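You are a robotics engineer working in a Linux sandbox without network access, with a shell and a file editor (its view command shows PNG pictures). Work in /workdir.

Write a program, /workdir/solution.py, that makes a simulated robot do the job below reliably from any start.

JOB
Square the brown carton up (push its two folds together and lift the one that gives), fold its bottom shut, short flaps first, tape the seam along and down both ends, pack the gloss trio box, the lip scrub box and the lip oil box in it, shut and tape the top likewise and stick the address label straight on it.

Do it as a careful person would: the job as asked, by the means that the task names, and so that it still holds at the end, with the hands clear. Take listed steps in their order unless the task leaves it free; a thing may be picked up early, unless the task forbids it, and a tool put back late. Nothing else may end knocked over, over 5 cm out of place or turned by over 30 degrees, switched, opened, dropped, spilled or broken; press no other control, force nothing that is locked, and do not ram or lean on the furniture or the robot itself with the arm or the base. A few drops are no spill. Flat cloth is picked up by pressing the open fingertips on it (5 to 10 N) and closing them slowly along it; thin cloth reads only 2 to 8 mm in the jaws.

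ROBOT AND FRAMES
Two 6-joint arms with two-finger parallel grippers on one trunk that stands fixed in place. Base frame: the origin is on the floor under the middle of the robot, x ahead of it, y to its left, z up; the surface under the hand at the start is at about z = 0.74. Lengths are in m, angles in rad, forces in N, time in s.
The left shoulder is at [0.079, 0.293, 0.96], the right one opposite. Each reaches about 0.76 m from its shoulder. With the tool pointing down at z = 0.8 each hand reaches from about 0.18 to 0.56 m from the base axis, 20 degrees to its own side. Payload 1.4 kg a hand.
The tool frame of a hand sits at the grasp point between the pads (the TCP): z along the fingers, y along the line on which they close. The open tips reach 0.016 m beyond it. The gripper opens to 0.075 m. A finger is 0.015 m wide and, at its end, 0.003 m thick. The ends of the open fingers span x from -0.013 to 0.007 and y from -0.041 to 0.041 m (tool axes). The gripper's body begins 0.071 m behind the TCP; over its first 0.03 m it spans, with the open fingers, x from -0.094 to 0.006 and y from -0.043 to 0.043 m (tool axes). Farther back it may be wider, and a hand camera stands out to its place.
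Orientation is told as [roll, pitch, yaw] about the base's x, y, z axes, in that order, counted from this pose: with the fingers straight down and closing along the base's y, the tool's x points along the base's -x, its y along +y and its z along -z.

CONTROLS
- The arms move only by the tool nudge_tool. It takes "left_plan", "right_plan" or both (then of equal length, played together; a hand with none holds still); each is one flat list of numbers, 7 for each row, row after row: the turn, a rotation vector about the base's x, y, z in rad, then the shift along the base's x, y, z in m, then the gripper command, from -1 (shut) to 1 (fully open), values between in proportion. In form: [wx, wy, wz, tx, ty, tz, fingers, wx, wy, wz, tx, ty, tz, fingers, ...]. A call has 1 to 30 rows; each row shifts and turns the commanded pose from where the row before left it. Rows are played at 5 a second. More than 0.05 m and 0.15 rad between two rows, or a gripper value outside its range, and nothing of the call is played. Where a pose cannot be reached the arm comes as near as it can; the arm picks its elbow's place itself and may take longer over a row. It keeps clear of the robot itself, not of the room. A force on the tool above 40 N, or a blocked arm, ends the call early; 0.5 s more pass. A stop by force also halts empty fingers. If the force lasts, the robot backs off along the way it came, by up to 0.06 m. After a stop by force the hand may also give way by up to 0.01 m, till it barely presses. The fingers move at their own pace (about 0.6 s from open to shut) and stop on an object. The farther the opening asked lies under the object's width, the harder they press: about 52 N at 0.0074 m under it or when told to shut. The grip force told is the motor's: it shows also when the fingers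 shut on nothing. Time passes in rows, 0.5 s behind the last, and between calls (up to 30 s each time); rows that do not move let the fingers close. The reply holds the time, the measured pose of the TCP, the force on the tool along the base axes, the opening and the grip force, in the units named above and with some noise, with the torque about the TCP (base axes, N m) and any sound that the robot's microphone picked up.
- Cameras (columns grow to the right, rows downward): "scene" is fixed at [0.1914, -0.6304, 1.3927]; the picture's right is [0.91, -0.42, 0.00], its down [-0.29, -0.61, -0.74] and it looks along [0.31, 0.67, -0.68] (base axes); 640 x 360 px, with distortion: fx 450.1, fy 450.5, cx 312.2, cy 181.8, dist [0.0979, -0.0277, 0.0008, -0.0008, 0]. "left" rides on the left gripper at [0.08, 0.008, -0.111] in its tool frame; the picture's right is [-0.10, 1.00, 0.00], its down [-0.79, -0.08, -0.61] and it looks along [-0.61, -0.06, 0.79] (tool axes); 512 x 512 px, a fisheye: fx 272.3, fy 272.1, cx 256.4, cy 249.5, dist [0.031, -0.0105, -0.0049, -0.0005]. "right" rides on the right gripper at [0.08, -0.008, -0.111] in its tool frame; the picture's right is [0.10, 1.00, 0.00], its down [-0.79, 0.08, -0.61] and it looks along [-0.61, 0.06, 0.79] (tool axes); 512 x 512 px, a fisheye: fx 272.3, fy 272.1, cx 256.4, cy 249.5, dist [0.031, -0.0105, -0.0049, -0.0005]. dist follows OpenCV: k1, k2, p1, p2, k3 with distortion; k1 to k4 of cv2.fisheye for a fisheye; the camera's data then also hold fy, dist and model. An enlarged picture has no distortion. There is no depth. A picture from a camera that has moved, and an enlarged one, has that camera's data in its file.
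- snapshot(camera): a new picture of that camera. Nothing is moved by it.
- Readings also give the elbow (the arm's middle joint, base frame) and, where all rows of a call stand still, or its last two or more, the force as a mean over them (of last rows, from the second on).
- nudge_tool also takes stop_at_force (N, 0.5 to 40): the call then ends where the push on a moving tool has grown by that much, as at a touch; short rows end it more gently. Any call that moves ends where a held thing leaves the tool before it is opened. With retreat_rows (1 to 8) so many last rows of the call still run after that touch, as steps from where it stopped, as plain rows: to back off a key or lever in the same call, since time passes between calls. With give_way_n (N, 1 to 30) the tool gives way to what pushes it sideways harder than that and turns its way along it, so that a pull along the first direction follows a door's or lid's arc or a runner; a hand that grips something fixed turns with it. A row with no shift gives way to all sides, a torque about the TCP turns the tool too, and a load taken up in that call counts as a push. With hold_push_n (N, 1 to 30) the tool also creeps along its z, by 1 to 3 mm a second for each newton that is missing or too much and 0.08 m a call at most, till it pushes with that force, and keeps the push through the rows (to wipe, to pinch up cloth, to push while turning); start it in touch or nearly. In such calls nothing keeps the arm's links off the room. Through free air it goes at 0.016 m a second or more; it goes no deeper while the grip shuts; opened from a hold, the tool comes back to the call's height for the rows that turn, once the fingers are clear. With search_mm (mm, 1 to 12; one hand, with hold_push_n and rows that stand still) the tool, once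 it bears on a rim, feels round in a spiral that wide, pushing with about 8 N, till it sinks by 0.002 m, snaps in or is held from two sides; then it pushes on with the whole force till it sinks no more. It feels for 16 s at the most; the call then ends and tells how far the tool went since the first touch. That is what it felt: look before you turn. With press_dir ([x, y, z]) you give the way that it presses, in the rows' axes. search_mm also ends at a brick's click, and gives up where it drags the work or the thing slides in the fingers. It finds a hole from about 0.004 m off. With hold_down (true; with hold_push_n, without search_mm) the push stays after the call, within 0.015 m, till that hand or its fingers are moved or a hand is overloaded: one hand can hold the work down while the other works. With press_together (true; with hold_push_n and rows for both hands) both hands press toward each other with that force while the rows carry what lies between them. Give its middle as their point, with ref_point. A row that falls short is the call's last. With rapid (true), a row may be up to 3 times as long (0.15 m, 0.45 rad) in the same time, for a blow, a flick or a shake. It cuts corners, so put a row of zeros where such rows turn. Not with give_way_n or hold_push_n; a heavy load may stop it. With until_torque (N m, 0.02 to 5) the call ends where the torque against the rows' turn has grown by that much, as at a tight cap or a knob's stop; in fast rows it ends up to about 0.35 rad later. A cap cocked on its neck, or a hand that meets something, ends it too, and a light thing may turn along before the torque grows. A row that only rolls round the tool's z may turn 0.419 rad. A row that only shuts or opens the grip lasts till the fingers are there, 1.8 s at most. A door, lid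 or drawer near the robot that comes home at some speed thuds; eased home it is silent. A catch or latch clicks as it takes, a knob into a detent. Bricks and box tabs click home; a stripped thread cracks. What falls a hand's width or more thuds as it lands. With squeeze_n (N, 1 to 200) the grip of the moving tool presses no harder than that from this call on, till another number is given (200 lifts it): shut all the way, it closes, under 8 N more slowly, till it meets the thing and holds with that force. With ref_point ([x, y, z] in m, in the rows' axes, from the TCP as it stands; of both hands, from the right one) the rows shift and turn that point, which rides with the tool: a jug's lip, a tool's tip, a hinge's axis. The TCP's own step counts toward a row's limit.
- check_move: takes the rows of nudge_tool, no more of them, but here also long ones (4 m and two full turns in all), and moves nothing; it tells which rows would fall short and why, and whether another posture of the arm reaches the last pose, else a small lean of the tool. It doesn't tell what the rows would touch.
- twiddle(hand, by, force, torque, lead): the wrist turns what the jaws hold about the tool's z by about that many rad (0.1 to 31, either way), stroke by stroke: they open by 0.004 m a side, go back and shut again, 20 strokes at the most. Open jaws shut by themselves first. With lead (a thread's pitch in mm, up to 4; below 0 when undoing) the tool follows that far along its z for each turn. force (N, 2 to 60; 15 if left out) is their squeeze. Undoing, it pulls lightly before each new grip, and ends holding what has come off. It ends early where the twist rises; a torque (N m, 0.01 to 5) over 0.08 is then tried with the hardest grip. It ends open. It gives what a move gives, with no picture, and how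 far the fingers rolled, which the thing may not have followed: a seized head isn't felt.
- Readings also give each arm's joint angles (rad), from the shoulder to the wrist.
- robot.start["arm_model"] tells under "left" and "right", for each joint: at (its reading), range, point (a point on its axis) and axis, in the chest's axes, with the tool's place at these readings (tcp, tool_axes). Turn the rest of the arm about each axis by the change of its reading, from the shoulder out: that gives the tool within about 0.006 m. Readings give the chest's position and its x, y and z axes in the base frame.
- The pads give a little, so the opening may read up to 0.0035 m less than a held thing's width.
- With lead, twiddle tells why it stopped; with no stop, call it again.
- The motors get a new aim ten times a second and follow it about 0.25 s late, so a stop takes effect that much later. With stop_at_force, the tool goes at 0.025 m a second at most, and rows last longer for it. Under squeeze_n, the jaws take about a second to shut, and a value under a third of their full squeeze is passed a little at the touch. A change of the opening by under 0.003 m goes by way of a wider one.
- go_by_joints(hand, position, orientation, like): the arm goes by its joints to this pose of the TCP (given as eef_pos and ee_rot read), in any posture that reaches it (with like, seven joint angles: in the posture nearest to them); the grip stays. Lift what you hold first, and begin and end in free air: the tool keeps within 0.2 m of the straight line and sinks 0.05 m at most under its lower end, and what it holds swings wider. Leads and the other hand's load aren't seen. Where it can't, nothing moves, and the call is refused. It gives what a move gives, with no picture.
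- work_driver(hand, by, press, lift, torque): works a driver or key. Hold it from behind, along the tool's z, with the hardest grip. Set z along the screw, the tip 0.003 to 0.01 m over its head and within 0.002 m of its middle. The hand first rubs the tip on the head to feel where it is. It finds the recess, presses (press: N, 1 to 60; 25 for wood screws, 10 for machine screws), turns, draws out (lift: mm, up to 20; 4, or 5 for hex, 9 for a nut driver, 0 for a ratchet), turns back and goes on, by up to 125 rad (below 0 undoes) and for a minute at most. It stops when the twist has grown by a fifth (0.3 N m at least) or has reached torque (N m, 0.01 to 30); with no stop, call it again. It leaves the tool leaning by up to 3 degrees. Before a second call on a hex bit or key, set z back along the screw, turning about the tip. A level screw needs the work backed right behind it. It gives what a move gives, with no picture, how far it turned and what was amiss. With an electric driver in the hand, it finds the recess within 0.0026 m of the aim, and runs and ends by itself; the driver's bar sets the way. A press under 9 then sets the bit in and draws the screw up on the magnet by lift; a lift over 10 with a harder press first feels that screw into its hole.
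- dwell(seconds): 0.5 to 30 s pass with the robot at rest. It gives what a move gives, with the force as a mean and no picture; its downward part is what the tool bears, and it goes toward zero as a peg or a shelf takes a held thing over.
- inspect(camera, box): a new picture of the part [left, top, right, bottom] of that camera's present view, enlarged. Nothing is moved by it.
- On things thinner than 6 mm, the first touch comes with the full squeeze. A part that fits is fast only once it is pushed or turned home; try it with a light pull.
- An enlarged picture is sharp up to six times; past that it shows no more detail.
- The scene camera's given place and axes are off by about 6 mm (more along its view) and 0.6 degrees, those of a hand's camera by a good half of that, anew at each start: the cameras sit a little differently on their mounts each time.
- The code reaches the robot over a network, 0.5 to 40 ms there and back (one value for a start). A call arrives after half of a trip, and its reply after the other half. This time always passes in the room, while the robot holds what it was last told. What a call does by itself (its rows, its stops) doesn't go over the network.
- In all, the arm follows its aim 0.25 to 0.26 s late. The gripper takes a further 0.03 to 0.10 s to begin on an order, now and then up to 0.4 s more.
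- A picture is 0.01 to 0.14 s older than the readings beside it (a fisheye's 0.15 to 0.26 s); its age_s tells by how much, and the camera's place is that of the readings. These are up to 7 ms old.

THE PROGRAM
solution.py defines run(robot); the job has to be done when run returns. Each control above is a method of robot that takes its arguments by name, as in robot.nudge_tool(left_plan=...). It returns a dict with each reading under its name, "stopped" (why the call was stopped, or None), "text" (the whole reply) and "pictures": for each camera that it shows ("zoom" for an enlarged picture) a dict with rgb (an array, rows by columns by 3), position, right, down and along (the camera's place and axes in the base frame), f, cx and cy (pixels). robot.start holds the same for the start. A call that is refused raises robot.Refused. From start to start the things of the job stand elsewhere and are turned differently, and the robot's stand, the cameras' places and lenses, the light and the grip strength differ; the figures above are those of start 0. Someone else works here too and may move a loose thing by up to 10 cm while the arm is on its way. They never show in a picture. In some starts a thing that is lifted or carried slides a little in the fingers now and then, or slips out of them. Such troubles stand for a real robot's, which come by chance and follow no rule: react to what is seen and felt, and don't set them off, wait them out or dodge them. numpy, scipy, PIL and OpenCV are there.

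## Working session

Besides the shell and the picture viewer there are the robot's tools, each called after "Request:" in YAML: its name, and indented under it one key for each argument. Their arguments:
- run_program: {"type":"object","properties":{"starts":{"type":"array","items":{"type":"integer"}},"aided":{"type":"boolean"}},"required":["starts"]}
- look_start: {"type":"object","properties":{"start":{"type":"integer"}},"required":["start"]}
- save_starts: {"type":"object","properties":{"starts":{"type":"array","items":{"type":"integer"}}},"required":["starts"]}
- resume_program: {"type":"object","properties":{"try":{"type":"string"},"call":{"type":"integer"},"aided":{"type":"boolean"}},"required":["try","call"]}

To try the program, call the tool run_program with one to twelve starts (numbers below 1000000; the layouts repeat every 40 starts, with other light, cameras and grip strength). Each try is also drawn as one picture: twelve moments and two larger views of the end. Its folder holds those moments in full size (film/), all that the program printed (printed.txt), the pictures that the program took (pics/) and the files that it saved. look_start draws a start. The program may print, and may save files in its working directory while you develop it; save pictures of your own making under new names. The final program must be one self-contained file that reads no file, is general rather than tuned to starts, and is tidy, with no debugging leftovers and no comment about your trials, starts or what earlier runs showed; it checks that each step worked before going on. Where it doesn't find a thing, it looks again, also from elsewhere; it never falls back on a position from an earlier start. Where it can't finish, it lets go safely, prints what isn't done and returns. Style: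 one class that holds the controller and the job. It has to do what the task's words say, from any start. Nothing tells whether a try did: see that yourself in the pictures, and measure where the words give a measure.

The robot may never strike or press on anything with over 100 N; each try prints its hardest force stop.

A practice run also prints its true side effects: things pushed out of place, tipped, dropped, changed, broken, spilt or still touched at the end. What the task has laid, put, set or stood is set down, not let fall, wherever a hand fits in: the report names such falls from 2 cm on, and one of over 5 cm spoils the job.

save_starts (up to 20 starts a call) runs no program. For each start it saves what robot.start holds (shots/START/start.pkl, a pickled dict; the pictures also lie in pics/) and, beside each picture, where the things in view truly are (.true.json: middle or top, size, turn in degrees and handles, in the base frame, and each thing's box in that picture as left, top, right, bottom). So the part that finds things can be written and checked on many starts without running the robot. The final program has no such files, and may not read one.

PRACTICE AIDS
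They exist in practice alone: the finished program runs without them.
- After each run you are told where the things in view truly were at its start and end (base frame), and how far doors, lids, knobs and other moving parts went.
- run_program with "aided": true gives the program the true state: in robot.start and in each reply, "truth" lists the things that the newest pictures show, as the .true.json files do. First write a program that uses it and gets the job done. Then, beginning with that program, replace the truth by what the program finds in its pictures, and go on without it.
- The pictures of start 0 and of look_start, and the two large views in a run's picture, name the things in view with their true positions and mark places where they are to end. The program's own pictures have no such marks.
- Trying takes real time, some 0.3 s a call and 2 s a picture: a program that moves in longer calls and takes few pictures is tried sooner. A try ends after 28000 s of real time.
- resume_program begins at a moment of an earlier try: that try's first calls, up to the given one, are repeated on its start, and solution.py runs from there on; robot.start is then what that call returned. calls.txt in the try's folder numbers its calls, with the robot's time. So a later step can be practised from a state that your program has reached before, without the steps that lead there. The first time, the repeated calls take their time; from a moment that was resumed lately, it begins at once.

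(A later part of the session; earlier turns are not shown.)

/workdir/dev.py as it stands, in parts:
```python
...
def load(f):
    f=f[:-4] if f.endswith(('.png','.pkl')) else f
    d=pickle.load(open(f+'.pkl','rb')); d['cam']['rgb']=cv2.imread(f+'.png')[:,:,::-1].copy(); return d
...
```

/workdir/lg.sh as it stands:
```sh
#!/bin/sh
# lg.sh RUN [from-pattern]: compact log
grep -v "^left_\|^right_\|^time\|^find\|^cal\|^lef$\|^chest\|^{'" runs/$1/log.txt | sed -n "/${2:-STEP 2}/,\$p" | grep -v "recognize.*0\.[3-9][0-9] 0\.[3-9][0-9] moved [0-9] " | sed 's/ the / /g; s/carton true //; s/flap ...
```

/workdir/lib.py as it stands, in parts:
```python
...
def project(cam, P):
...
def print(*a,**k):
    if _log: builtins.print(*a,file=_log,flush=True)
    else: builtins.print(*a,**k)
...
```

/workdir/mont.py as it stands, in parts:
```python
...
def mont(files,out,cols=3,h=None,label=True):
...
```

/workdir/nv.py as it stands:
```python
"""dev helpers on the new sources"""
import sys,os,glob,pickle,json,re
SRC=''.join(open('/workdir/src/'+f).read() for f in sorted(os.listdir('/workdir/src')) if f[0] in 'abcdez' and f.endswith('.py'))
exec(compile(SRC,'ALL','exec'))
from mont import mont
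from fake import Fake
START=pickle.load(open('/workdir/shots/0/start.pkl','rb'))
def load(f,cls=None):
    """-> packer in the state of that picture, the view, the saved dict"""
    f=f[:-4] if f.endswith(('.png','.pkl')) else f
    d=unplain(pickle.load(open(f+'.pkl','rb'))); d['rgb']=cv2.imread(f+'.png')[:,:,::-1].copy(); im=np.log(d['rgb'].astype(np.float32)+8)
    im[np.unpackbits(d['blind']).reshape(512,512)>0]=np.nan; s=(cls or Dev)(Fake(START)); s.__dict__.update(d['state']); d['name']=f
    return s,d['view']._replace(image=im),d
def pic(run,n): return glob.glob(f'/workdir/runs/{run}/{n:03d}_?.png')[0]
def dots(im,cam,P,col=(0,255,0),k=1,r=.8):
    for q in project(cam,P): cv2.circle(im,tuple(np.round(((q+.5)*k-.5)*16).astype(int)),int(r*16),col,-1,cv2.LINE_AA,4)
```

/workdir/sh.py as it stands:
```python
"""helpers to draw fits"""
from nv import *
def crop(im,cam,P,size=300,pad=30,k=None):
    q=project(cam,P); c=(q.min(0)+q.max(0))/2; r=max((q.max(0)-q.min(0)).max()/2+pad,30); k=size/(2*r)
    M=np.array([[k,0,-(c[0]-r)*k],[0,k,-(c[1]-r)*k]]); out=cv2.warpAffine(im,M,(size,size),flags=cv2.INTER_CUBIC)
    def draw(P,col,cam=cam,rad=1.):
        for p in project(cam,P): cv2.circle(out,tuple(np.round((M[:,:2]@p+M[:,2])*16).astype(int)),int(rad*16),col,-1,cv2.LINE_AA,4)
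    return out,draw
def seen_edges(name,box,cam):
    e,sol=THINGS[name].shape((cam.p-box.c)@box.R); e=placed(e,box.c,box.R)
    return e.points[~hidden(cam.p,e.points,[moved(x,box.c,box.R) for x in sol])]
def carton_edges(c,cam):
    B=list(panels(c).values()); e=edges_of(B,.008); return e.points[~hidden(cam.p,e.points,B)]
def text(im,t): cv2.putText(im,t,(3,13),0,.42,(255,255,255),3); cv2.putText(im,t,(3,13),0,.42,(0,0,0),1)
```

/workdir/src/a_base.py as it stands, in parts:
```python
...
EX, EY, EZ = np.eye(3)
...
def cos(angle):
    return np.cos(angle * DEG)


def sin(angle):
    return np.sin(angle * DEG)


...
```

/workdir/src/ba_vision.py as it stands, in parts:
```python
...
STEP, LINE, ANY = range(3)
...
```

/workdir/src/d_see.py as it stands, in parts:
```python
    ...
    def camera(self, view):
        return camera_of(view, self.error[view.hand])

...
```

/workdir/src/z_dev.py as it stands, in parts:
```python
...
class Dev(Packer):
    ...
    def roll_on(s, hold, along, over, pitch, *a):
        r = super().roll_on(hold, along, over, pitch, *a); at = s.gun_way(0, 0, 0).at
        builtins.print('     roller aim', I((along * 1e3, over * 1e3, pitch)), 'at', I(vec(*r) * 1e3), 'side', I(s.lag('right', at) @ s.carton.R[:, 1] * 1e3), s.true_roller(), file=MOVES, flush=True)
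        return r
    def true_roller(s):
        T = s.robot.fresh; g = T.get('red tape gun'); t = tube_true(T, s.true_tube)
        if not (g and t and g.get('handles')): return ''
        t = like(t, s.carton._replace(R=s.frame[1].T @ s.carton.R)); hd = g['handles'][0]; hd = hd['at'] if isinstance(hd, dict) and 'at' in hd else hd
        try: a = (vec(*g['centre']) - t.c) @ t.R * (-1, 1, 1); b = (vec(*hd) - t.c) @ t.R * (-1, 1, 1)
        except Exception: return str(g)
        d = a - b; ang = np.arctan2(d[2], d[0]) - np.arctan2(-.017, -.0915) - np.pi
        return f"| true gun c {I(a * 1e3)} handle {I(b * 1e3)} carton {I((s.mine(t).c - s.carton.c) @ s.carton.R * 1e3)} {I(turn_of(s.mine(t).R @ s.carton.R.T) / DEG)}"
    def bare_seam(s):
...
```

View /workdir/runs/053_start82/film.png

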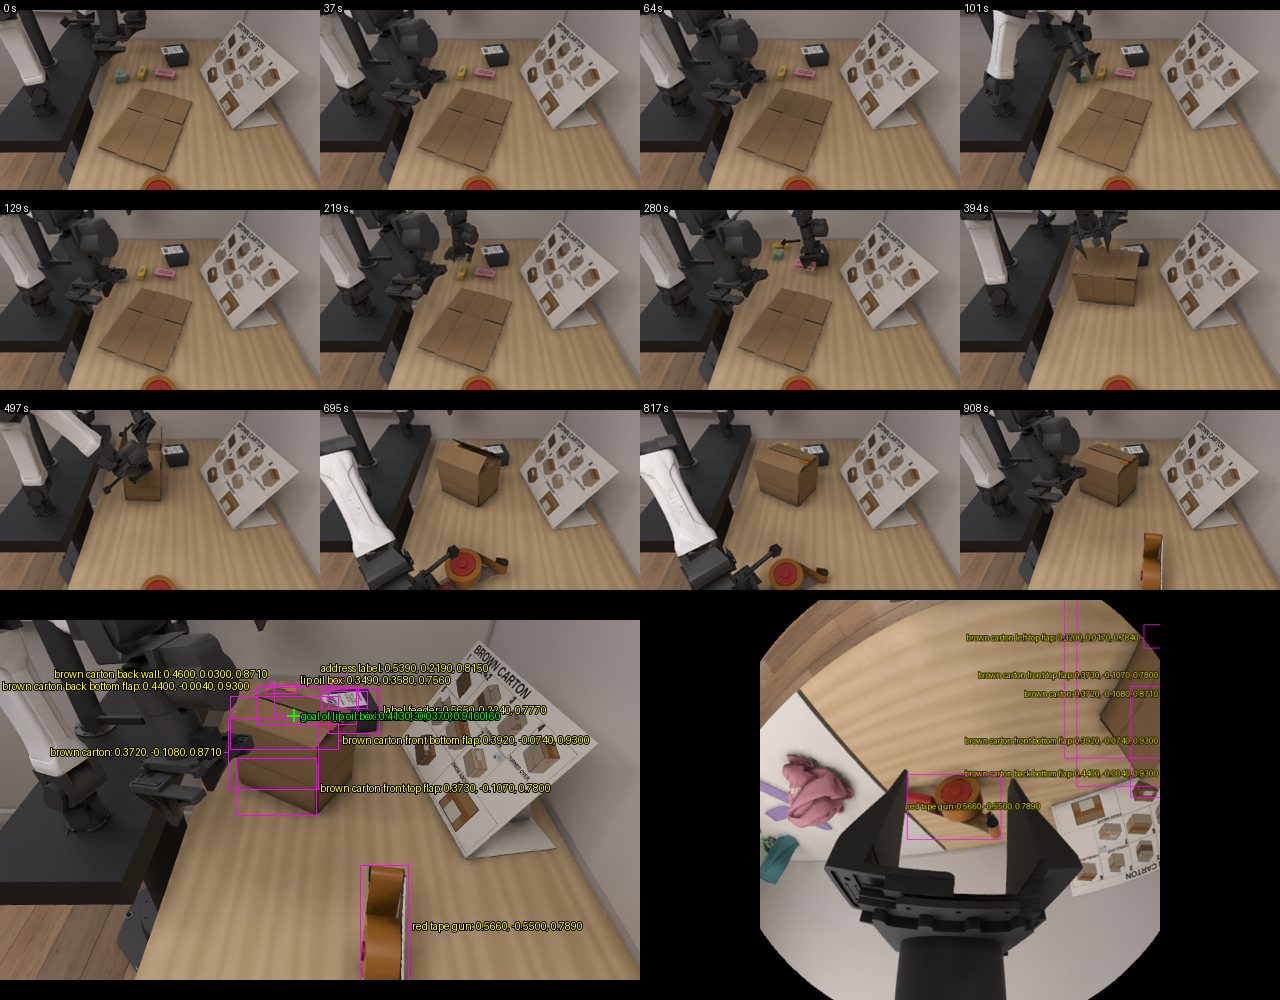

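```bash
cd /workdir && cat tp.py | head -30; python3 - <<'E'
import cv2,numpy as np
ims=[cv2.imread(f'runs/053_start{s}/{n:03d}_r.png') for s,n in ((88,52),(88,66),(91,63),(81,109),(87,110),(91,124))]
cv2.imwrite('v/m.png',np.vstack([np.hstack(ims[:3]),np.hstack(ims[3:])]))
E
```

```text
"""unfolded view of the taped top and both ends: python3 tp.py RUN:N,N ..."""
from sh import *
def unfold(run,ns,out):
    s,v,d=load(pic(run,ns[-1]+1) if glob.glob(f'runs/{run}/{ns[-1]+1:03d}_?.png') else pic(run,ns[-1])); c=s.carton
    V=[load(pic(run,n)) for n in ns]; s=V[-1][0]; c=s.carton; s.fit_=None
    old=s.fit
    def fit(*a,**k): s.fit_=old(*a,**k); return s.fit_
    s.fit=fit; c=s.fit_carton(c,[x[1] for x in V],1,.5)[1]
    a,b=np.meshgrid(np.arange(-.215,.215,.001),np.arange(.09,-.09,-.001)); over=np.maximum(np.abs(a)-.1135,0)
    P=c.c+np.stack([np.clip(a,-.1135,.1135),b,TOP-over],-1)@c.R.T
    for cam,x in zip(s.fit_.cameras,V):
        q=project(cam,P).astype(np.float32); im=cv2.remap(x[2]['rgb'][:,:,::-1].copy(),q[...,0],q[...,1],cv2.INTER_CUBIC)
        for k in (-1,1):
            if k*(cam.p-c.c)@c.R[:,0]<.125: im[a*k>.1135]=0
        for i in range(0,430,10): im[90,i]=(0,255,0)
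        for k in (101,328): im[::5,k]=(0,255,0)
        text(im,x[2]['name'][-13:]); out.append(im)
if __name__=='__main__':
    out=[]
    for a in sys.argv[1:]: r,n=a.split(':'); unfold(r,list(map(int,n.split(','))),out)
    mont(out,'v/m.png',4 if len(out)>8 else 2)
```

View /workdir/v/m.png

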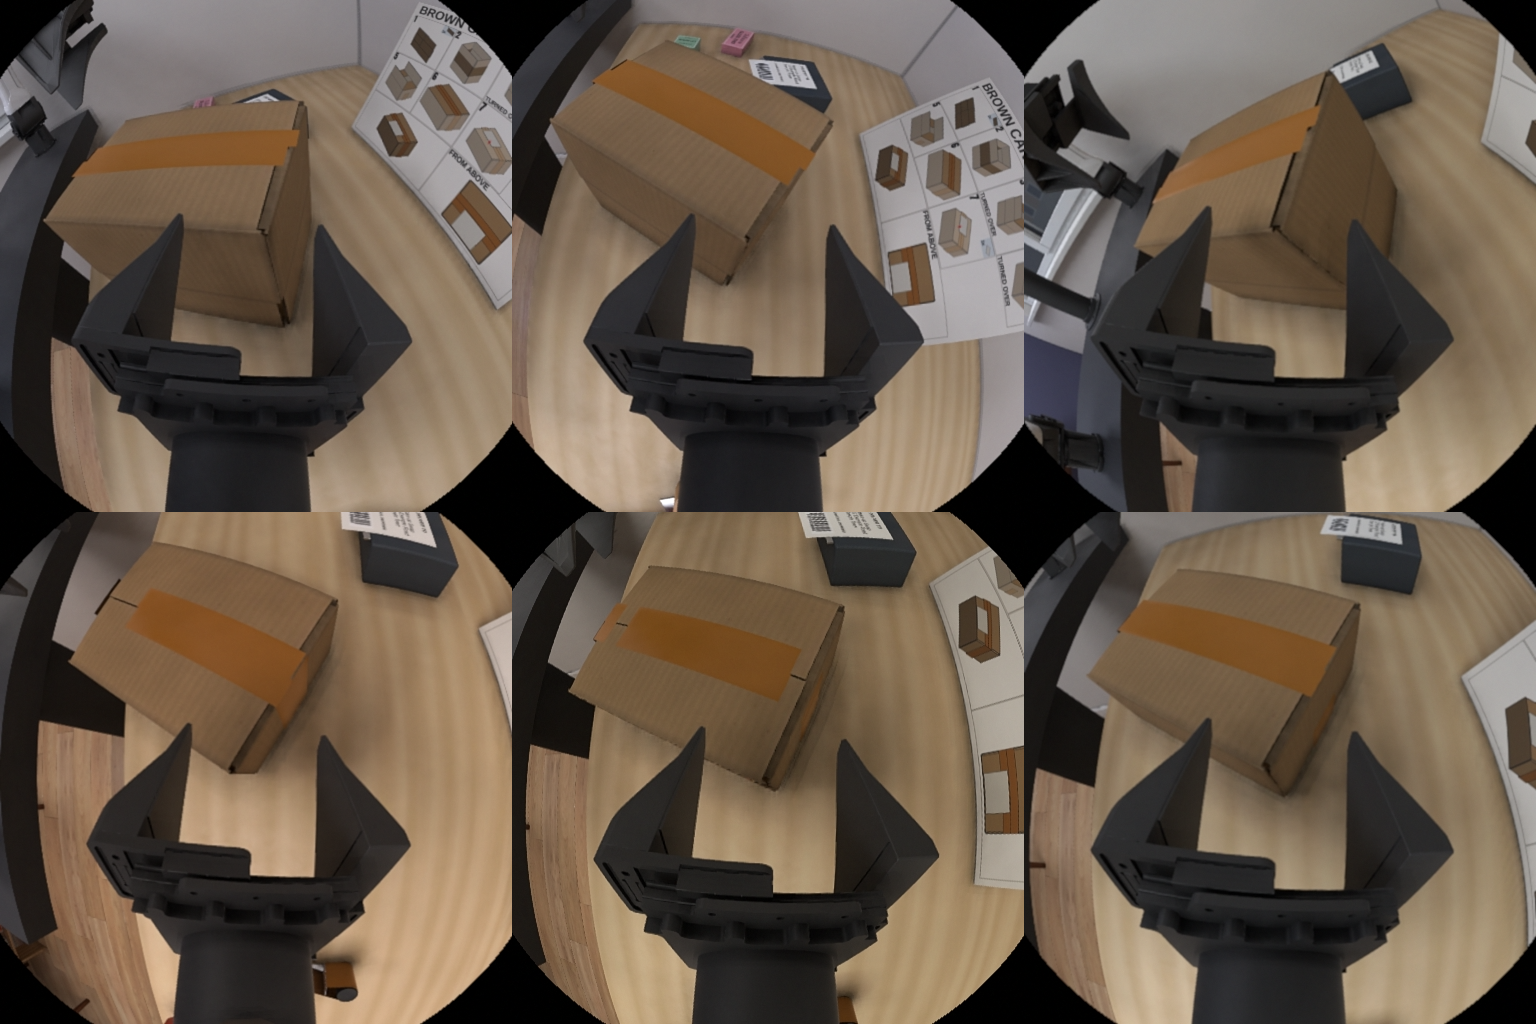

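```bash
cd /workdir && cat > rl.py <<'E'
import sys,re
# rl.py RUN STEP PASS first last
L=open(f'runs/{sys.argv[1]}/moves.txt').read().splitlines(); step=int(sys.argv[2]); want=int(sys.argv[3]); a,b=int(sys.argv[4]),int(sys.argv[5])
on=False;p=0;k=0
for i,l in enumerate(L):
    if l.startswith('STEP'): on=int(l.split()[1])==step
    if on and 'roller aim' in l:
        if 'aim -165' in l: p+=1;k=0
        if p==want and a<=k<b:
            m=L[i-1]; print(k,l.strip().replace('roller ','').replace('true gun ','').replace('handle','h'),'F'+re.search(r'r:\S+ lag\S+ F(\S+)',m)[1],*re.findall(r'heard: (.*)',m))
        k+=1
E
python3 rl.py 053_start88 6 1 0 13; echo; python3 rl.py 053_start88 13 1 0 13; echo; python3 rl.py 053_start91 13 1 2 12
```

```text
0 aim -165,-45,72 at -163,-47 side -1 | c -171,2,154 h -128,2,239 carton -5,-3,0 0,0,1 F7,-1,-3
1 aim -150,-45,72 at -152,-44 side -1 | c -158,1,158 h -112,1,241 carton -5,-3,0 0,0,1 F6,-1,-3
2 aim -138,-45,72 at -139,-45 side 1 | c -145,1,156 h -99,2,240 carton -5,-3,0 0,0,1 F6,0,-2
3 aim -126,-45,72 at -121,-47 side 2 | c -133,0,154 h -88,1,239 carton -5,-4,0 0,0,1 F10,-3,-3
4 aim -121,-35,72 at -120,-30 side -4 | c -128,4,172 h -82,4,255 carton -5,-4,0 0,0,1 F3,-2,-7
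5 aim -121,-25,72 at -121,-23 side -3 | c -127,5,179 h -81,5,262 carton -5,-4,0 0,0,1 F3,-2,-8
6 aim -121,-15,72 at -121,-13 side -1 | c -128,4,188 h -81,5,271 carton -5,-4,0 0,0,1 F3,-1,-8
7 aim -121,-5,72 at -121,-2 side -1 | c -128,4,199 h -82,5,282 carton -5,-4,0 0,0,1 F2,-1,-8
8 aim -121,10,72 at -120,12 side -1 | c -126,4,212 h -81,5,296 carton -5,-4,0 0,0,1 F-1,0,-8
9 aim -117,20,72 at -114,14 side 1 | c -122,5,215 h -78,6,299 carton -5,-4,0 0,0,1 F0,0,-9
10 aim -107,18,72 at -108,15 side 3 | c -115,3,216 h -69,4,300 carton -5,-4,0 0,0,1 F6,-1,-1
11 aim -104,12,72 at -109,13 side 3 | c -114,2,215 h -66,3,298 carton -5,-5,0 0,0,1 F5,-1,2 rip
12 aim -95,12,74 at -82,12 side -1 | c -99,7,215 h -58,7,301 carton -5,-6,0 0,0,1 F-3,0,-3 rip

0 aim -165,-45,72 at -164,-48 side -1 | c -173,-1,161 h -128,0,245 carton -6,1,-7 0,0,0 F5,0,-4
1 aim -150,-45,72 at -151,-45 side 0 | c -157,-2,163 h -112,-2,247 carton -6,1,-7 0,0,0 F5,-2,-4
2 aim -138,-45,72 at -138,-46 side -1 | c -144,-2,163 h -99,-2,246 carton -6,1,-7 0,0,0 F5,0,-3
3 aim -126,-45,72 at -119,-46 side 0 | c -131,-3,164 h -86,-2,248 carton -6,1,-7 0,0,0 F8,-4,-5 rip
4 aim -119,-35,72 at -119,-28 side -6 | c -126,1,181 h -79,-1,263 carton -6,1,-7 0,0,0 F4,-3,-8
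5 aim -119,-25,72 at -119,-21 side -5 | c -127,2,188 h -80,1,271 carton -6,1,-7 0,0,0 F4,-3,-7
6 aim -119,-15,72 at -120,-13 side -2 | c -127,0,196 h -80,1,279 carton -6,1,-7 0,0,0 F2,-2,-8
7 aim -119,-5,72 at -114,-1 side -2 | c -123,0,208 h -77,-1,291 carton -6,1,-7 0,0,0 F2,0,-7
8 aim -119,10,72 at -114,5 side 2 | c -123,-1,213 h -78,0,297 carton -6,1,-7 0,0,0 F-1,0,-7
9 aim -115,20,72 at -110,10 side 4 | c -121,-1,218 h -77,0,302 carton -6,1,-7 0,0,0 F0,0,-8
10 aim -105,18,72 at -107,17 side 4 | c -114,-2,226 h -67,0,309 carton -6,1,-7 0,0,0 F6,0,-2
11 aim -102,12,72 at -101,5 side 7 | c -109,-5,215 h -63,-2,298 carton -6,1,-7 0,0,0 F4,-1,1 rip
12 aim -93,12,74 at -79,5 side 3 | c -98,-1,214 h -58,-1,300 carton -6,1,-7 0,0,0 F0,0,-1 rip

2 aim -138,-45,72 at -137,-46 side 0 | c -142,3,155 h -97,3,238 carton -4,-1,-1 0,0,0 F6,1,-4
3 aim -126,-45,72 at -121,-46 side 1 | c -132,0,155 h -89,1,239 carton -4,-1,-1 0,0,0 F10,-2,-5
4 aim -121,-35,72 at -122,-20 side -9 | c -125,5,181 h -78,2,263 carton -4,-1,-1 0,0,0 F3,-2,-8
5 aim -121,-25,72 at -123,-18 side -6 | c -126,6,183 h -79,4,265 carton -4,-1,-1 0,0,0 F3,-2,-7
6 aim -121,-15,72 at -123,-16 side -3 | c -128,5,185 h -81,5,268 carton -4,-1,-1 0,0,0 F3,0,-7
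7 aim -121,-5,72 at -123,-4 side -1 | c -128,3,196 h -80,3,279 carton -4,-1,-1 0,0,0 F3,0,-8
8 aim -121,10,72 at -124,11 side 3 | c -126,2,211 h -81,2,295 carton -4,-1,-1 0,0,0 F0,1,-8
9 aim -117,20,72 at -116,14 side 3 | c -121,3,214 h -76,3,298 carton -4,-1,-1 0,0,0 F0,-1,-8
10 aim -107,18,72 at -111,15 side 5 | c -114,0,215 h -68,2,299 carton -4,-1,-1 0,0,0 F7,1,-2
11 aim -104,12,72 at -116,6 side 11 | c -119,-6,208 h -71,-2,291 carton -4,-1,-1 0,0,0 F6,1,0
```

```bash
cd /workdir && cat > rl2.py <<'E'
import sys,re,glob,numpy as np
for d in sorted(glob.glob(f'runs/{sys.argv[1]}_start*')):
    L=open(d+'/moves.txt').read().splitlines(); rows=[]
    def flush():
        if not rows: return
        def roller(l):
            m=re.search(r'c (\S+) handle (\S+)',l)
            if not m: return '?'
            c,h=[np.array(list(map(float,x.split(',')))) for x in m.groups()]; p=np.arctan2(h[2]-c[2],h[0]-c[0])+np.radians(10.5)
            return f"{c[0]-141*np.cos(p)+50*np.sin(p):.0f},{c[2]-141*np.sin(p)-50*np.cos(p)-53.5:.0f},{np.degrees(p):.0f}"
        print(d[-2:],step,''.join('r' if 'rip' in m else 's' if 'snap' in m else '.' for m,l in rows),*[roller(l) for m,l in rows[int(sys.argv[2]):int(sys.argv[3]) or None]])
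    for i,l in enumerate(L):
        if l.startswith('STEP'): flush(); rows=[]; step=l.split()[1]
        if 'roller aim' in l:
            if 'aim -165' in l: flush(); rows=[]
            rows.append((L[i-1],l))
    flush()
E
python3 rl2.py 053 3 9; grep -n -A22 "def lay_tape" src_ctx8a/e_job.py | head -14; grep -h "roller aim" -B1 runs/052_start45/moves.txt | grep -E -o "aim .*|heard.*" | head -16 | tr '\n' ';'
```

```text
81 6 ............rr..rrrrrr....rrr..s -128,-52,74 -129,-23,71 -129,-22,70 -127,-13,72 -126,-6,72 -126,10,72
81 6 ...........rr.rrr.rrrr....rr.rs -129,-49,73 -126,-28,72 -126,-21,72 -126,-15,72 -127,-2,72 -121,7,73
81 13 ...rr......rrr.rrrrr......rr.r -126,-42,73 -124,-26,73 -126,-16,72 -125,-11,72 -121,3,73 -122,11,73
81 13 ....r......rrrrrrrr.....r.rr.rs -126,-45,73 -127,-22,72 -126,-18,72 -124,-11,72 -116,5,73 -115,10,74
81 13 ...rr.......rrrrrrrr...r..rr.rs -125,-41,73 -126,-21,72 -125,-16,72 -125,-11,72 -120,4,73 -123,9,73
82 6 ...........r..... -129,-57,73 -125,-36,72 -126,-28,72 -126,-21,72 -126,-15,72 -123,4,72
84 6 ............rr..rrrrrr..r.r..rs -124,-54,75 -124,-27,72 -125,-17,72 -126,-13,72 -126,-3,72 -123,12,72
84 6 ...........r.r..rrrrrrr...r..rs -126,-53,74 -127,-23,71 -127,-17,71 -127,-9,71 -122,1,72 -119,6,73
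84 6 ...........r.r..rrrrrrr....r..rs -126,-49,74 -124,-23,72 -126,-15,71 -127,-9,71 -124,-7,72 -123,8,72
84 13 ...rr......rrr.rrrrr.r..rr..rr -126,-46,74 -124,-17,72 -124,-15,72 -125,-13,72 -127,-0,71 -118,7,74
87 6 ...........rr.rrrrrrrr...r.r..rs -130,-48,73 -126,-21,72 -125,-18,72 -128,-14,72 -126,-3,72 -124,11,73
87 6 ...........rr.rrrrrrrr.r..rr.rs -128,-44,73 -125,-24,72 -130,-17,71 -130,-11,71 -126,-2,72 -122,10,74
87 6 ...........rr.rrrrrrrr.r...r..rs -126,-46,73 -127,-23,72 -127,-18,72 -125,-11,72 -125,-3,73 -125,10,73
87 13 ...r........r.rrrrrr....r.r..rs -126,-38,74 -126,-16,72 -125,-13,72 -125,-6,73 -118,5,74 -121,13,74
87 13 ...r.......rr.rrrrrr....r.r..rs -124,-38,74 -126,-17,72 -128,-12,72 -126,-7,73 -115,7,74 -118,13,74
88 6 ...........rr.rrrrrrrr..r..rr.r.s -127,-49,73 -125,-31,72 -124,-24,72 -127,-15,71 -125,-4,72 -121,9,72
88 6 ...........r..rr.rrrrr....rr..rs -129,-48,72 -126,-32,72 -124,-21,72 -127,-13,71 -127,-5,71 -121,10,72
88 6 ...........r.rrrrrrrrr..r..rr.rs -126,-47,73 -126,-34,72 -128,-26,71 -128,-15,71 -126,-6,71 -118,12,73
88 13 ...r.......rrrrrrrrrrr.r..rr.r.s -126,-39,72 -125,-22,71 -126,-15,71 -126,-7,71 -120,5,72 -118,10,72
90 6 ...........r.rrrrrrrrr.r....r.rs -128,-49,73 -126,-27,72 -128,-23,71 -128,-13,71 -126,-6,72 -122,11,72
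91 6 ...........r.rrrrrrrrr...r.r....s -124,-52,74 -128,-25,71 -126,-22,71 -126,-18,72 -127,-8,72 -127,9,72
91 6 ..............r.r.rrrr..r..r...s -127,-52,73 -128,-27,71 -126,-15,71 -126,-10,71 -124,1,72 -119,8,73
91 6 ............r.r...rrrr...r.r. -128,-48,72 -129,-31,71 -126,-24,72 -124,-16,72 -127,-9,72 -122,11,73
91 6 ............rrr.rrrrrr....r... -131,-47,71 -125,-27,72 -128,-21,71 -128,-12,71 -126,-0,72 -121,10,72
91 13 ............rr.rrrrrrr...rr..rr -124,-48,73 -124,-22,71 -125,-20,71 -127,-18,71 -128,-7,70 -121,8,72
91 13 ...........rr..rrrrrrr...r..rr -125,-47,73 -126,-25,71 -124,-23,72 -125,-14,72 -125,-6,72 -124,8,72
91 13 ...........rr.rrrrrrrr....r..rs -127,-47,72 -125,-24,71 -124,-22,72 -125,-15,72 -125,-5,72 -122,7,72
94 6 ...........r.r..r.rrrrr.....r.r.s -126,-52,73 -124,-24,72 -126,-21,71 -127,-11,71 -124,-1,72 -124,7,72
512:    def lay_tape(self):
513-        """Rolls the tape up one end, along the seam and down the other end, and cuts it."""
514-        ahead, hold = -self.carton.R[:, 0], self.hold_long_flaps()
515-        for along in (-.165, -.15, -.138):
516-            self.roll_on(hold, along, -.045, 72)
517-        wall = self.roll_on(hold, -.1255, -.045, 72, ahead * 5)[0]
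518-        for over in (-.035, -.025, -.015, -.005):
519-            self.roll_on(hold, wall, over, 72, ahead * 4, EZ * 2)
520-        self.roll_on(hold, wall, .01, 72, ahead, EZ * 2)
521-        self.roll_on(hold, wall + .004, .02, 72, None, EZ + ahead)
522-        self.roll_on(hold, wall + .015, .018, 72, None, ahead * 1.5)
523-        for along, pitch in ((-.1, 75), (-.085, 75), (-.065, 76), (-.043, 78), (-.02, 78)):
524-            self.roll_on(hold, along + wall + .1255, .012, pitch, -EZ * 5, ahead * 2)
525-        hold = self.hold_beside_seam()
aim -165,-45,72 at -161,-44 side -1;aim -150,-45,72 at -149,-44 side 0;aim -138,-45,72 at -137,-44 side 0;aim -126,-45,72 at -125,-46 side 0;aim -125,-35,72 at -125,-32 side 0;aim -125,-25,72 at -125,-24 side -1;aim -125,-15,72 at -125,-13 side -3;aim -125,-5,72 at -124,-1 side -4;aim -125,10,72 at -123,15 side -1;aim -121,20,72 at -115,18 side -2;aim -110,18,72 at -101,13 side 1;heard: rip;aim -99,12,75 at -88,8 side 2;aim -84,12,75 at -76,8 side 1;heard: rip;aim -64,12,76 at -64,8 side 2;
```

```bash
cd /workdir && python3 - <<'E'
import cv2,numpy as np
from sh import *
out=[]
for r,n in ((88,110),(81,109),(81,116),(87,110),(87,117),(91,124),(91,138),(88,66),(81,73),(91,84),(87,58),(91,70)):
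    s,v,d=load(pic(f'053_start{r}',n)); c=s.carton; cam=s.camera(v)
    q=project(cam,(c.c+c.R[:,0]*.113+EZ*.02)[None])[0].astype(int); x,y=np.clip(q,70,442)
    im=cv2.resize(d['rgb'][y-70:y+70,x-70:x+70,::-1].copy(),None,fx=2.5,fy=2.5,interpolation=cv2.INTER_CUBIC); im=np.clip(im*1.35,0,255).astype(np.uint8); text(im,f'{r}#{n}'); out.append(im)
mont(out,'v/m.png',4)
E
```

```text
(no output)
```

View /workdir/v/m.png

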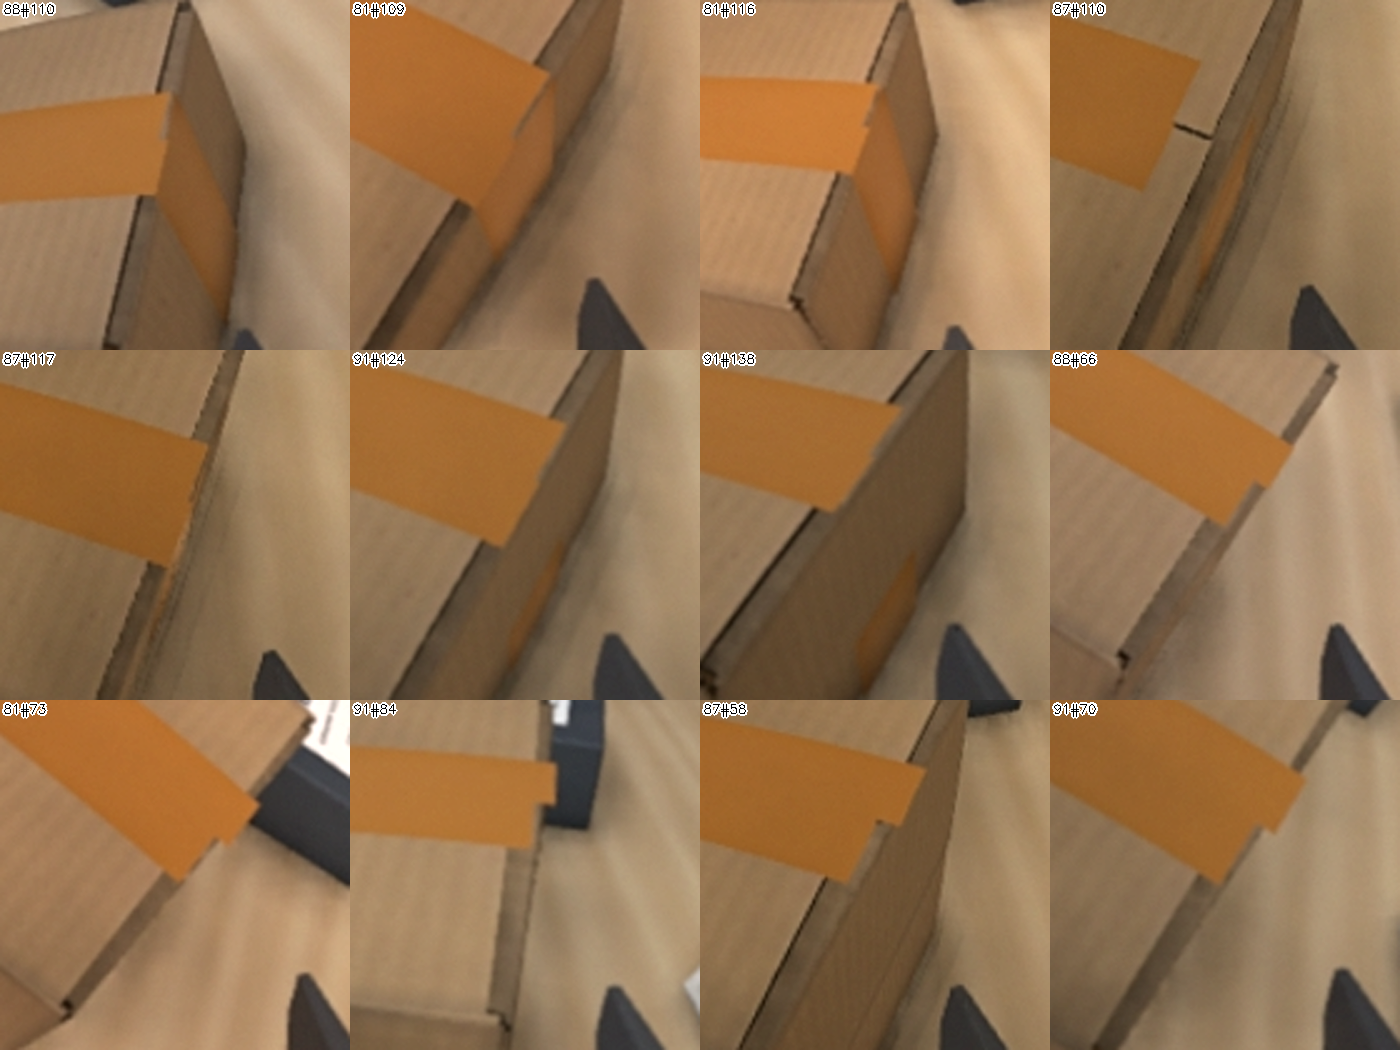

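```bash
cd /workdir && cut -c1-200 e14.py | sed -n 1,45p; python3 rl.py 053_start81 13 1 3 8 | cut -c1-130;  python3 rl.py 053_start81 13 1 21 31 | cut -c1-130; python3 rl.py 053_start87 13 1 3 13 | cut -c1-130
```

```text
def views(s,tag):
    s.zoom('scene',[200,100,400,250],tag)
def look_pose(h,target,dirn,dist,up):
    k=1 if h=='left' else -1
    R=frame_zx(dirn,up)@frame_zx(A(-.3,0,1),EX).T
    return W(target-unit(dirn)*dist-R@A(.08,.008*k,-.111),R,1)
def look(s,h,target,dirs,dist,name):
    C=[look_pose(h,target,d,dist,heading(a)) for d in dirs for a in range(0,360,30)]
    s.goto(**{h:C[s.choose(h,[[x] for x in C],room=.04)]}); p=s.snap(h,name)
    if p: x=project(p,target); s.zoom(h,np.clip([x[0]-110,x[1]-110,x[0]+110,x[1]+110],0,511),name+'z')
def run(robot):
    s=Base(robot); true_room(s); s.room.pop('gun',0)
    c,R=tube(s,(A(.44,-.04,.87),heading(-30))); u=R[:,0]*np.sign(-R[1,0]); c[2]=.923; X=-u; f=np.cross(EZ,u); B=np.c_[X,np.cross(EZ,X),EZ]
    gp,gR=s.mem['grasp']; at=(ROL-gp)@gR; set_carton(s,c,u,.923,(None,None)); s.held['right']=np.c_[(GB[:,:3]-gp)@gR,GB[:,3]]
    L=s.want('left')
    s.move(left=[L,shifted(L,EZ*.03+X*.03)],v=.05); brief(s,'off')
    path=[gun_at(s,c,X,*x) for x in ((0,.012,78),(.03,.012,62),(.07,.012,47),(.113,.012,40),(.125,-.05,40),(.135,-.05,80))]
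    C=fan(-EZ-f*.5+u*.5,f,(12,24)); P=c+f*.06+u*.03
    Q=np.array([ik('right',w.p,w.R)[0] for w in path]); body=s.body('right',Q)
    q,m=ik('left',np.array([poke(P,R,-EZ).p for R in C]),np.array(C))
    g=np.min([ball_gap(s.body('left',q,-1),(b,body[1])) for b in body[0]],0)
    sc=np.minimum(np.minimum(g/.03,m/(20*D)),s.gap('left',q,-1,(),False,True)/.01); i=sc.argmax(); print(i,g[i],m[i]/D,I(q[i]/D)); RL=C[i]
    s.goto(left=poke(P+EZ*.03,RL,-EZ)); s.move(left=[poke(P,RL,-EZ),poke(P,RL,-EZ,-12*EZ)],v=.04); brief(s,'hold')
    def go(a,b,th,n=None,Fn=0,Ft=0*EZ):
        F=Ft+(0 if n is None else n*Fn)
        s.move(right=gun_at(s,c,X,a,b,th,F),left=poke(P,RL,-EZ,-12*EZ-X*(F@X)),v=.04,w=.3)
        print(I((a*1e3,b*1e3,th)),'lag',I(s.lag('right',at)@B*1e3),'rot',I(logR(s.pose('right')[1]@s.want('right').R.T)@B/D),'b',I(s.bias['right']/D*10),'F',I(s.force('right')@B))
        s.trim('right',[] if n is None else [n],at)
    for a,th in ((.01,70),(.03,62),(.05,54),(.07,47),(.09,42),(.105,40)): go(a,.012,th,-EZ,5,X*1.5)
    views(s,'a'); tube(s,(c,u))
    for k in (10,35,60,85): go(.113+.012*cs(k)[1],.012*cs(k)[0],40,-EZ*cs(k)[0]-X*cs(k)[1],4,X*cs(k)[0]-EZ*cs(k)[1])
    views(s,'b'); tube(s,(c,u))
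    for b in (-.012,-.025,-.038,-.05): go(.125,b,40,-X,4,-EZ)
    views(s,'c'); tube(s,(c,u))
    for th in (48,56,64,72,80): go(.116-.0277*cs(th+64.4)[0] if th>52 else .125,-.05,th,-X,3,-EZ)
    views(s,'d'); tube(s,(c,u))
    go(.17,-.05,70); go(.17,.04,70)
    s.goto(right=W(s.want('right').p+A(0,-.3,0),rv(EZ*-.5)@s.want('right').R),w=.4)
    s.move(left=[poke(P,RL,-EZ),poke(P+EZ*.04,RL,-EZ)])
    look(s,'left',c+X*.11,[u-EZ*.6,u-EZ,u-EZ-f*.5],.22,'end')
3 aim -126,-45,72 at -117,-47 side 0 | c -134,-7,161 h -91,-11,245 carton -4,1,-5 0,0,-1 F9,-2,-4 rip
4 aim -117,-35,72 at -117,-30 side -4 | c -130,-5,177 h -85,-10,262 carton -4,1,-5 0,0,-1 F5,-3,-8 rip
5 aim -117,-25,72 at -118,-20 side -6 | c -129,-2,187 h -83,-7,271 carton -4,1,-5 0,0,-1 F3,-2,-8
6 aim -117,-15,72 at -118,-15 side -1 | c -130,-5,192 h -85,-8,276 carton -4,1,-5 0,0,-1 F3,0,-8
7 aim -117,-5,72 at -113,-1 side -3 | c -128,-4,206 h -84,-8,291 carton -4,1,-5 0,0,-1 F2,0,-6
21 aim 99,12,42 at 101,3 side 7 | c 162,-9,198 h 242,-11,249 carton -4,1,-5 0,0,0 F0,-4,-1
22 aim 107,3,40 at 104,3 side 1 | c 172,-6,195 h 256,-9,241 carton -4,1,-5 0,0,0 F0,0,2
23 aim 113,3,40 at 111,2 side 1 | c 180,-6,194 h 261,-10,240 carton -4,1,-5 0,0,0 F0,-3,-1
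24 aim 119,3,40 at 127,-4 side 0 | c 191,-7,191 h 272,-11,240 carton -4,1,-5 0,0,0 F-1,-4,-4
25 aim 125,3,40 at 134,-18 side 7 | c 196,-9,177 h 277,-12,227 carton -4,1,-5 0,0,0 F2,-4,-5
26 aim 134,-21,40 at 128,-24 side 8 | c 200,-9,169 h 281,-11,217 carton -4,1,-5 0,0,0 F-3,2,0 snap, rip
27 aim 128,-33,40 at 127,-30 side 1 | c 200,-6,162 h 282,-9,209 carton -4,1,-5 0,0,0 F-7,2,0 rip
28 aim 127,-45,40 at 127,-42 side 0 | c 200,-6,150 h 282,-9,198 carton -4,1,-5 0,0,0 F-7,3,0
29 aim 127,-57,40 at 127,-56 side 0 | c 200,-6,137 h 281,-10,185 carton -4,1,-5 0,0,0 F-6,3,-1 rip
3 aim -126,-45,72 at -122,-46 side 1 | c -134,-4,165 h -91,-5,250 carton -4,-1,-7 0,0,1 F11,-1,-4 rip
4 aim -122,-35,72 at -124,-23 side -8 | c -129,2,187 h -83,-3,271 carton -4,-1,-7 0,0,1 F3,-2,-8
5 aim -122,-25,72 at -124,-20 side -7 | c -130,2,190 h -85,-2,274 carton -4,-1,-7 0,0,1 F3,-1,-8
6 aim -122,-15,72 at -124,-13 side 0 | c -131,-2,197 h -87,-4,281 carton -4,-1,-7 0,0,1 F3,-1,-8
7 aim -122,-5,72 at -117,-2 side 0 | c -127,-3,208 h -84,-5,294 carton -4,-1,-7 0,0,1 F2,-1,-8
8 aim -122,10,72 at -123,7 side 1 | c -130,-2,216 h -87,-4,302 carton -4,-1,-7 0,0,1 F1,-1,-7
9 aim -118,20,72 at -117,12 side 2 | c -125,-1,221 h -82,-2,307 carton -4,-1,-7 0,0,1 F1,1,-9
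10 aim -108,18,72 at -109,11 side 7 | c -117,-5,220 h -74,-5,306 carton -4,-1,-7 0,0,1 F7,1,-2
11 aim -105,12,72 at -102,4 side 8 | c -112,-6,214 h -70,-6,300 carton -4,-1,-7 0,0,1 F6,0,0
12 aim -97,12,74 at -72,2 side 3 | c -96,-2,212 h -61,-4,301 carton -4,-1,-7 0,0,1 F-1,0,-2 snap, rip
```

```bash
cd /workdir && sed -i "s/'r' if 'rip' in m else 's' if 'snap' in m else '.'/'S' if 'snap' in m else 'r' if 'rip' in m else '.'/" rl2.py && python3 rl2.py 053 3 3 | awk '{print $1,$2,$3}' | paste - - ; cut -c1-200 runs/053_start97/log.txt | head -12; ./lg.sh 053_start92 "STEP 2" 200 | grep -v recog; for n in 80 81 82 84 85 87 88 90 91 94; do grep -E "carton true.*(square|roll):" runs/053_start$n/log.txt | head -4 | sed -E 's/.*skew (-?[0-9]+) .* ([a-z]+):[0-9]+$/\2 \1/' | tr '\n' ';'; echo; done
```

```text
81 6 ............rr..rrrrrr....rrr..S	81 6 ...........rr.rrr.rrrr....rr.rS
81 13 ...rr......rrr.rrrrr......Sr.r	81 13 ....r......rrrrrrrr.....S.rr.rS
81 13 ...rr.......rrrrrrrr...S..rr.rS	82 6 ...........r.....
84 6 ............rr..rrrrrr..r.r..rS	84 6 ...........r.r..rrrrrrr...r..rS
84 6 ...........r.r..rrrrrrr....r..rS	84 13 ...rr......rrr.rrrrr.r..rr..rS
87 6 ...........rr.rrrrrrrr...r.r..rS	87 6 ...........rr.rrrrrrrr.r..rr.rS
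87 6 ...........rr.rrrrrrrr.r...r..rS	87 13 ...r........S.rrrrrr....S.r..rS
87 13 ...r.......rr.rrrrrr....r.r..rS	88 6 ...........rr.rrrrrrrr..r..rr.r.S
88 6 ...........r..rr.rrrrr....rr..rS	88 6 ...........r.rrrrrrrrr..r..rr.rS
88 13 ...r.......rrrrrrrrrrr.r..rr.r.S	90 6 ...........r.rrrrrrrrr.r....r.rS
91 6 ...........r.rrrrrrrrr...r.r....S	91 6 ..............r.r.rrrr..r..r...S
91 6 ............r.r...rrrr...r.r.	91 6 ............rrr.rrrrrr....S...
91 13 ............rr.rrrrrrr...rr..rS	91 13 ...........rr..rrrrrrr...r..rS
91 13 ...........rr.rrrrrrrr....r..rS	94 6 ...........r.r..r.rrrrr.....r.r.S
STEP 0 find the things call 0 t0 real 0
find flat carton 0.36 67,64 86.6 at 572,-192 -22
TROUBLE the flat carton is not seen well enough to gauge the arms ['survey:1359', 'calibrate:2018', 'calibrate:1059']
find flat carton 0.36 67,60 86.6 at 572,-195 -22
cal 16 4,36,38,49,43,4,6,3,2,41,9 frame 34,33,0 87.9
TROUBLE the flat carton is not seen well enough to gauge the arms ['survey:1361', 'calibrate:2018', 'calibrate:1059']
find flat carton 0.37 62,-12 4.0 at 602,-235 -17
cal 16 6,3,2,6,1,1,8,42,46,2,1,9 frame 56,86,0 91.4
TROUBLE the flat carton is not seen well enough to gauge the arms ['survey:1361', 'calibrate:2018', 'calibrate:1059']
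END call 249 t390 real 541
S2 109 t215
  #37 360,-152,823 u-12,-99,0 skew -9 0,1,0,-1/0,0,1,0 | guess off -2,30,1 0,0,7 | fit 0.47/4 err 3,7,-2 0,0,0 -6 0,0,0,-2 square:1449
     (truth used)
TROUBLE carton does not stay square ['square:1451']
  #39 360,-152,823 u-12,-99,0 skew -9 0,1,0,-1/0,0,1,0 | guess off 0,0,0 0,0,0 | fit 0.48/6 err 2,-1,0 0,0,-1 -1 1,1,0,-1 work:1921
  #41 359,-158,823 u-17,-99,0 skew -9 0,1,0,-1/0,0,1,0 | guess off 5,28,1 0,0,2 | fit 0.47/4 err 4,7,-1 0,0,0 -8 2,0,-1,-2 square:1449
     (truth used)
TROUBLE carton does not stay square ['square:1451']
  #43 359,-158,823 u-17,-99,0 skew -9 0,1,0,-1/0,0,1,0 | guess off 0,0,0 0,0,0 | fit 0.51/6 err 1,-1,0 0,0,0 -1 0,0,0,-1 work:1921
  #45 361,-159,823 u-19,-98,0 skew -8 0,1,0,-1/0,0,1,0 | guess off 3,25,1 0,0,1 | fit 0.50/4 err 3,-2,0 0,0,0 -1 -1,0,0,-1 square:1449
TROUBLE carton does not stay square ['square:1451']
  #47 361,-159,823 u-19,-98,0 skew -8 0,1,0,-1/0,0,1,0 | guess off 3,-2,0 0,0,0 | fit 0.51/6 err 3,-1,3 0,0,0 -1 0,1,-3,-2 work:1921
END call 221 t490
square -5;roll 1;
square -5;roll 1;roll 2;roll -2;
square -5;roll -0;
square -6;roll 17;roll -0;roll 0;
square 2;roll -0;
square -7;roll -2;roll 2;roll -2;
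square -7;roll 1;roll 2;roll -2;
square -9;square 3;roll 2;
square -4;roll 4;roll 2;roll -2;
square -8;square 6;roll 19;
```

```bash
cd /workdir && python3 - <<'E'
import cv2,numpy as np,glob
fs=sorted(glob.glob('runs/053_start97/0[0-2]*.png'))[:24]
ims=[cv2.resize(cv2.imread(f),(240,240),interpolation=cv2.INTER_AREA) for f in fs]
cv2.imwrite('v/m.png',np.vstack([np.hstack(ims[i:i+6]) for i in range(0,24,6)]))
E
```

```text
(no output)
```

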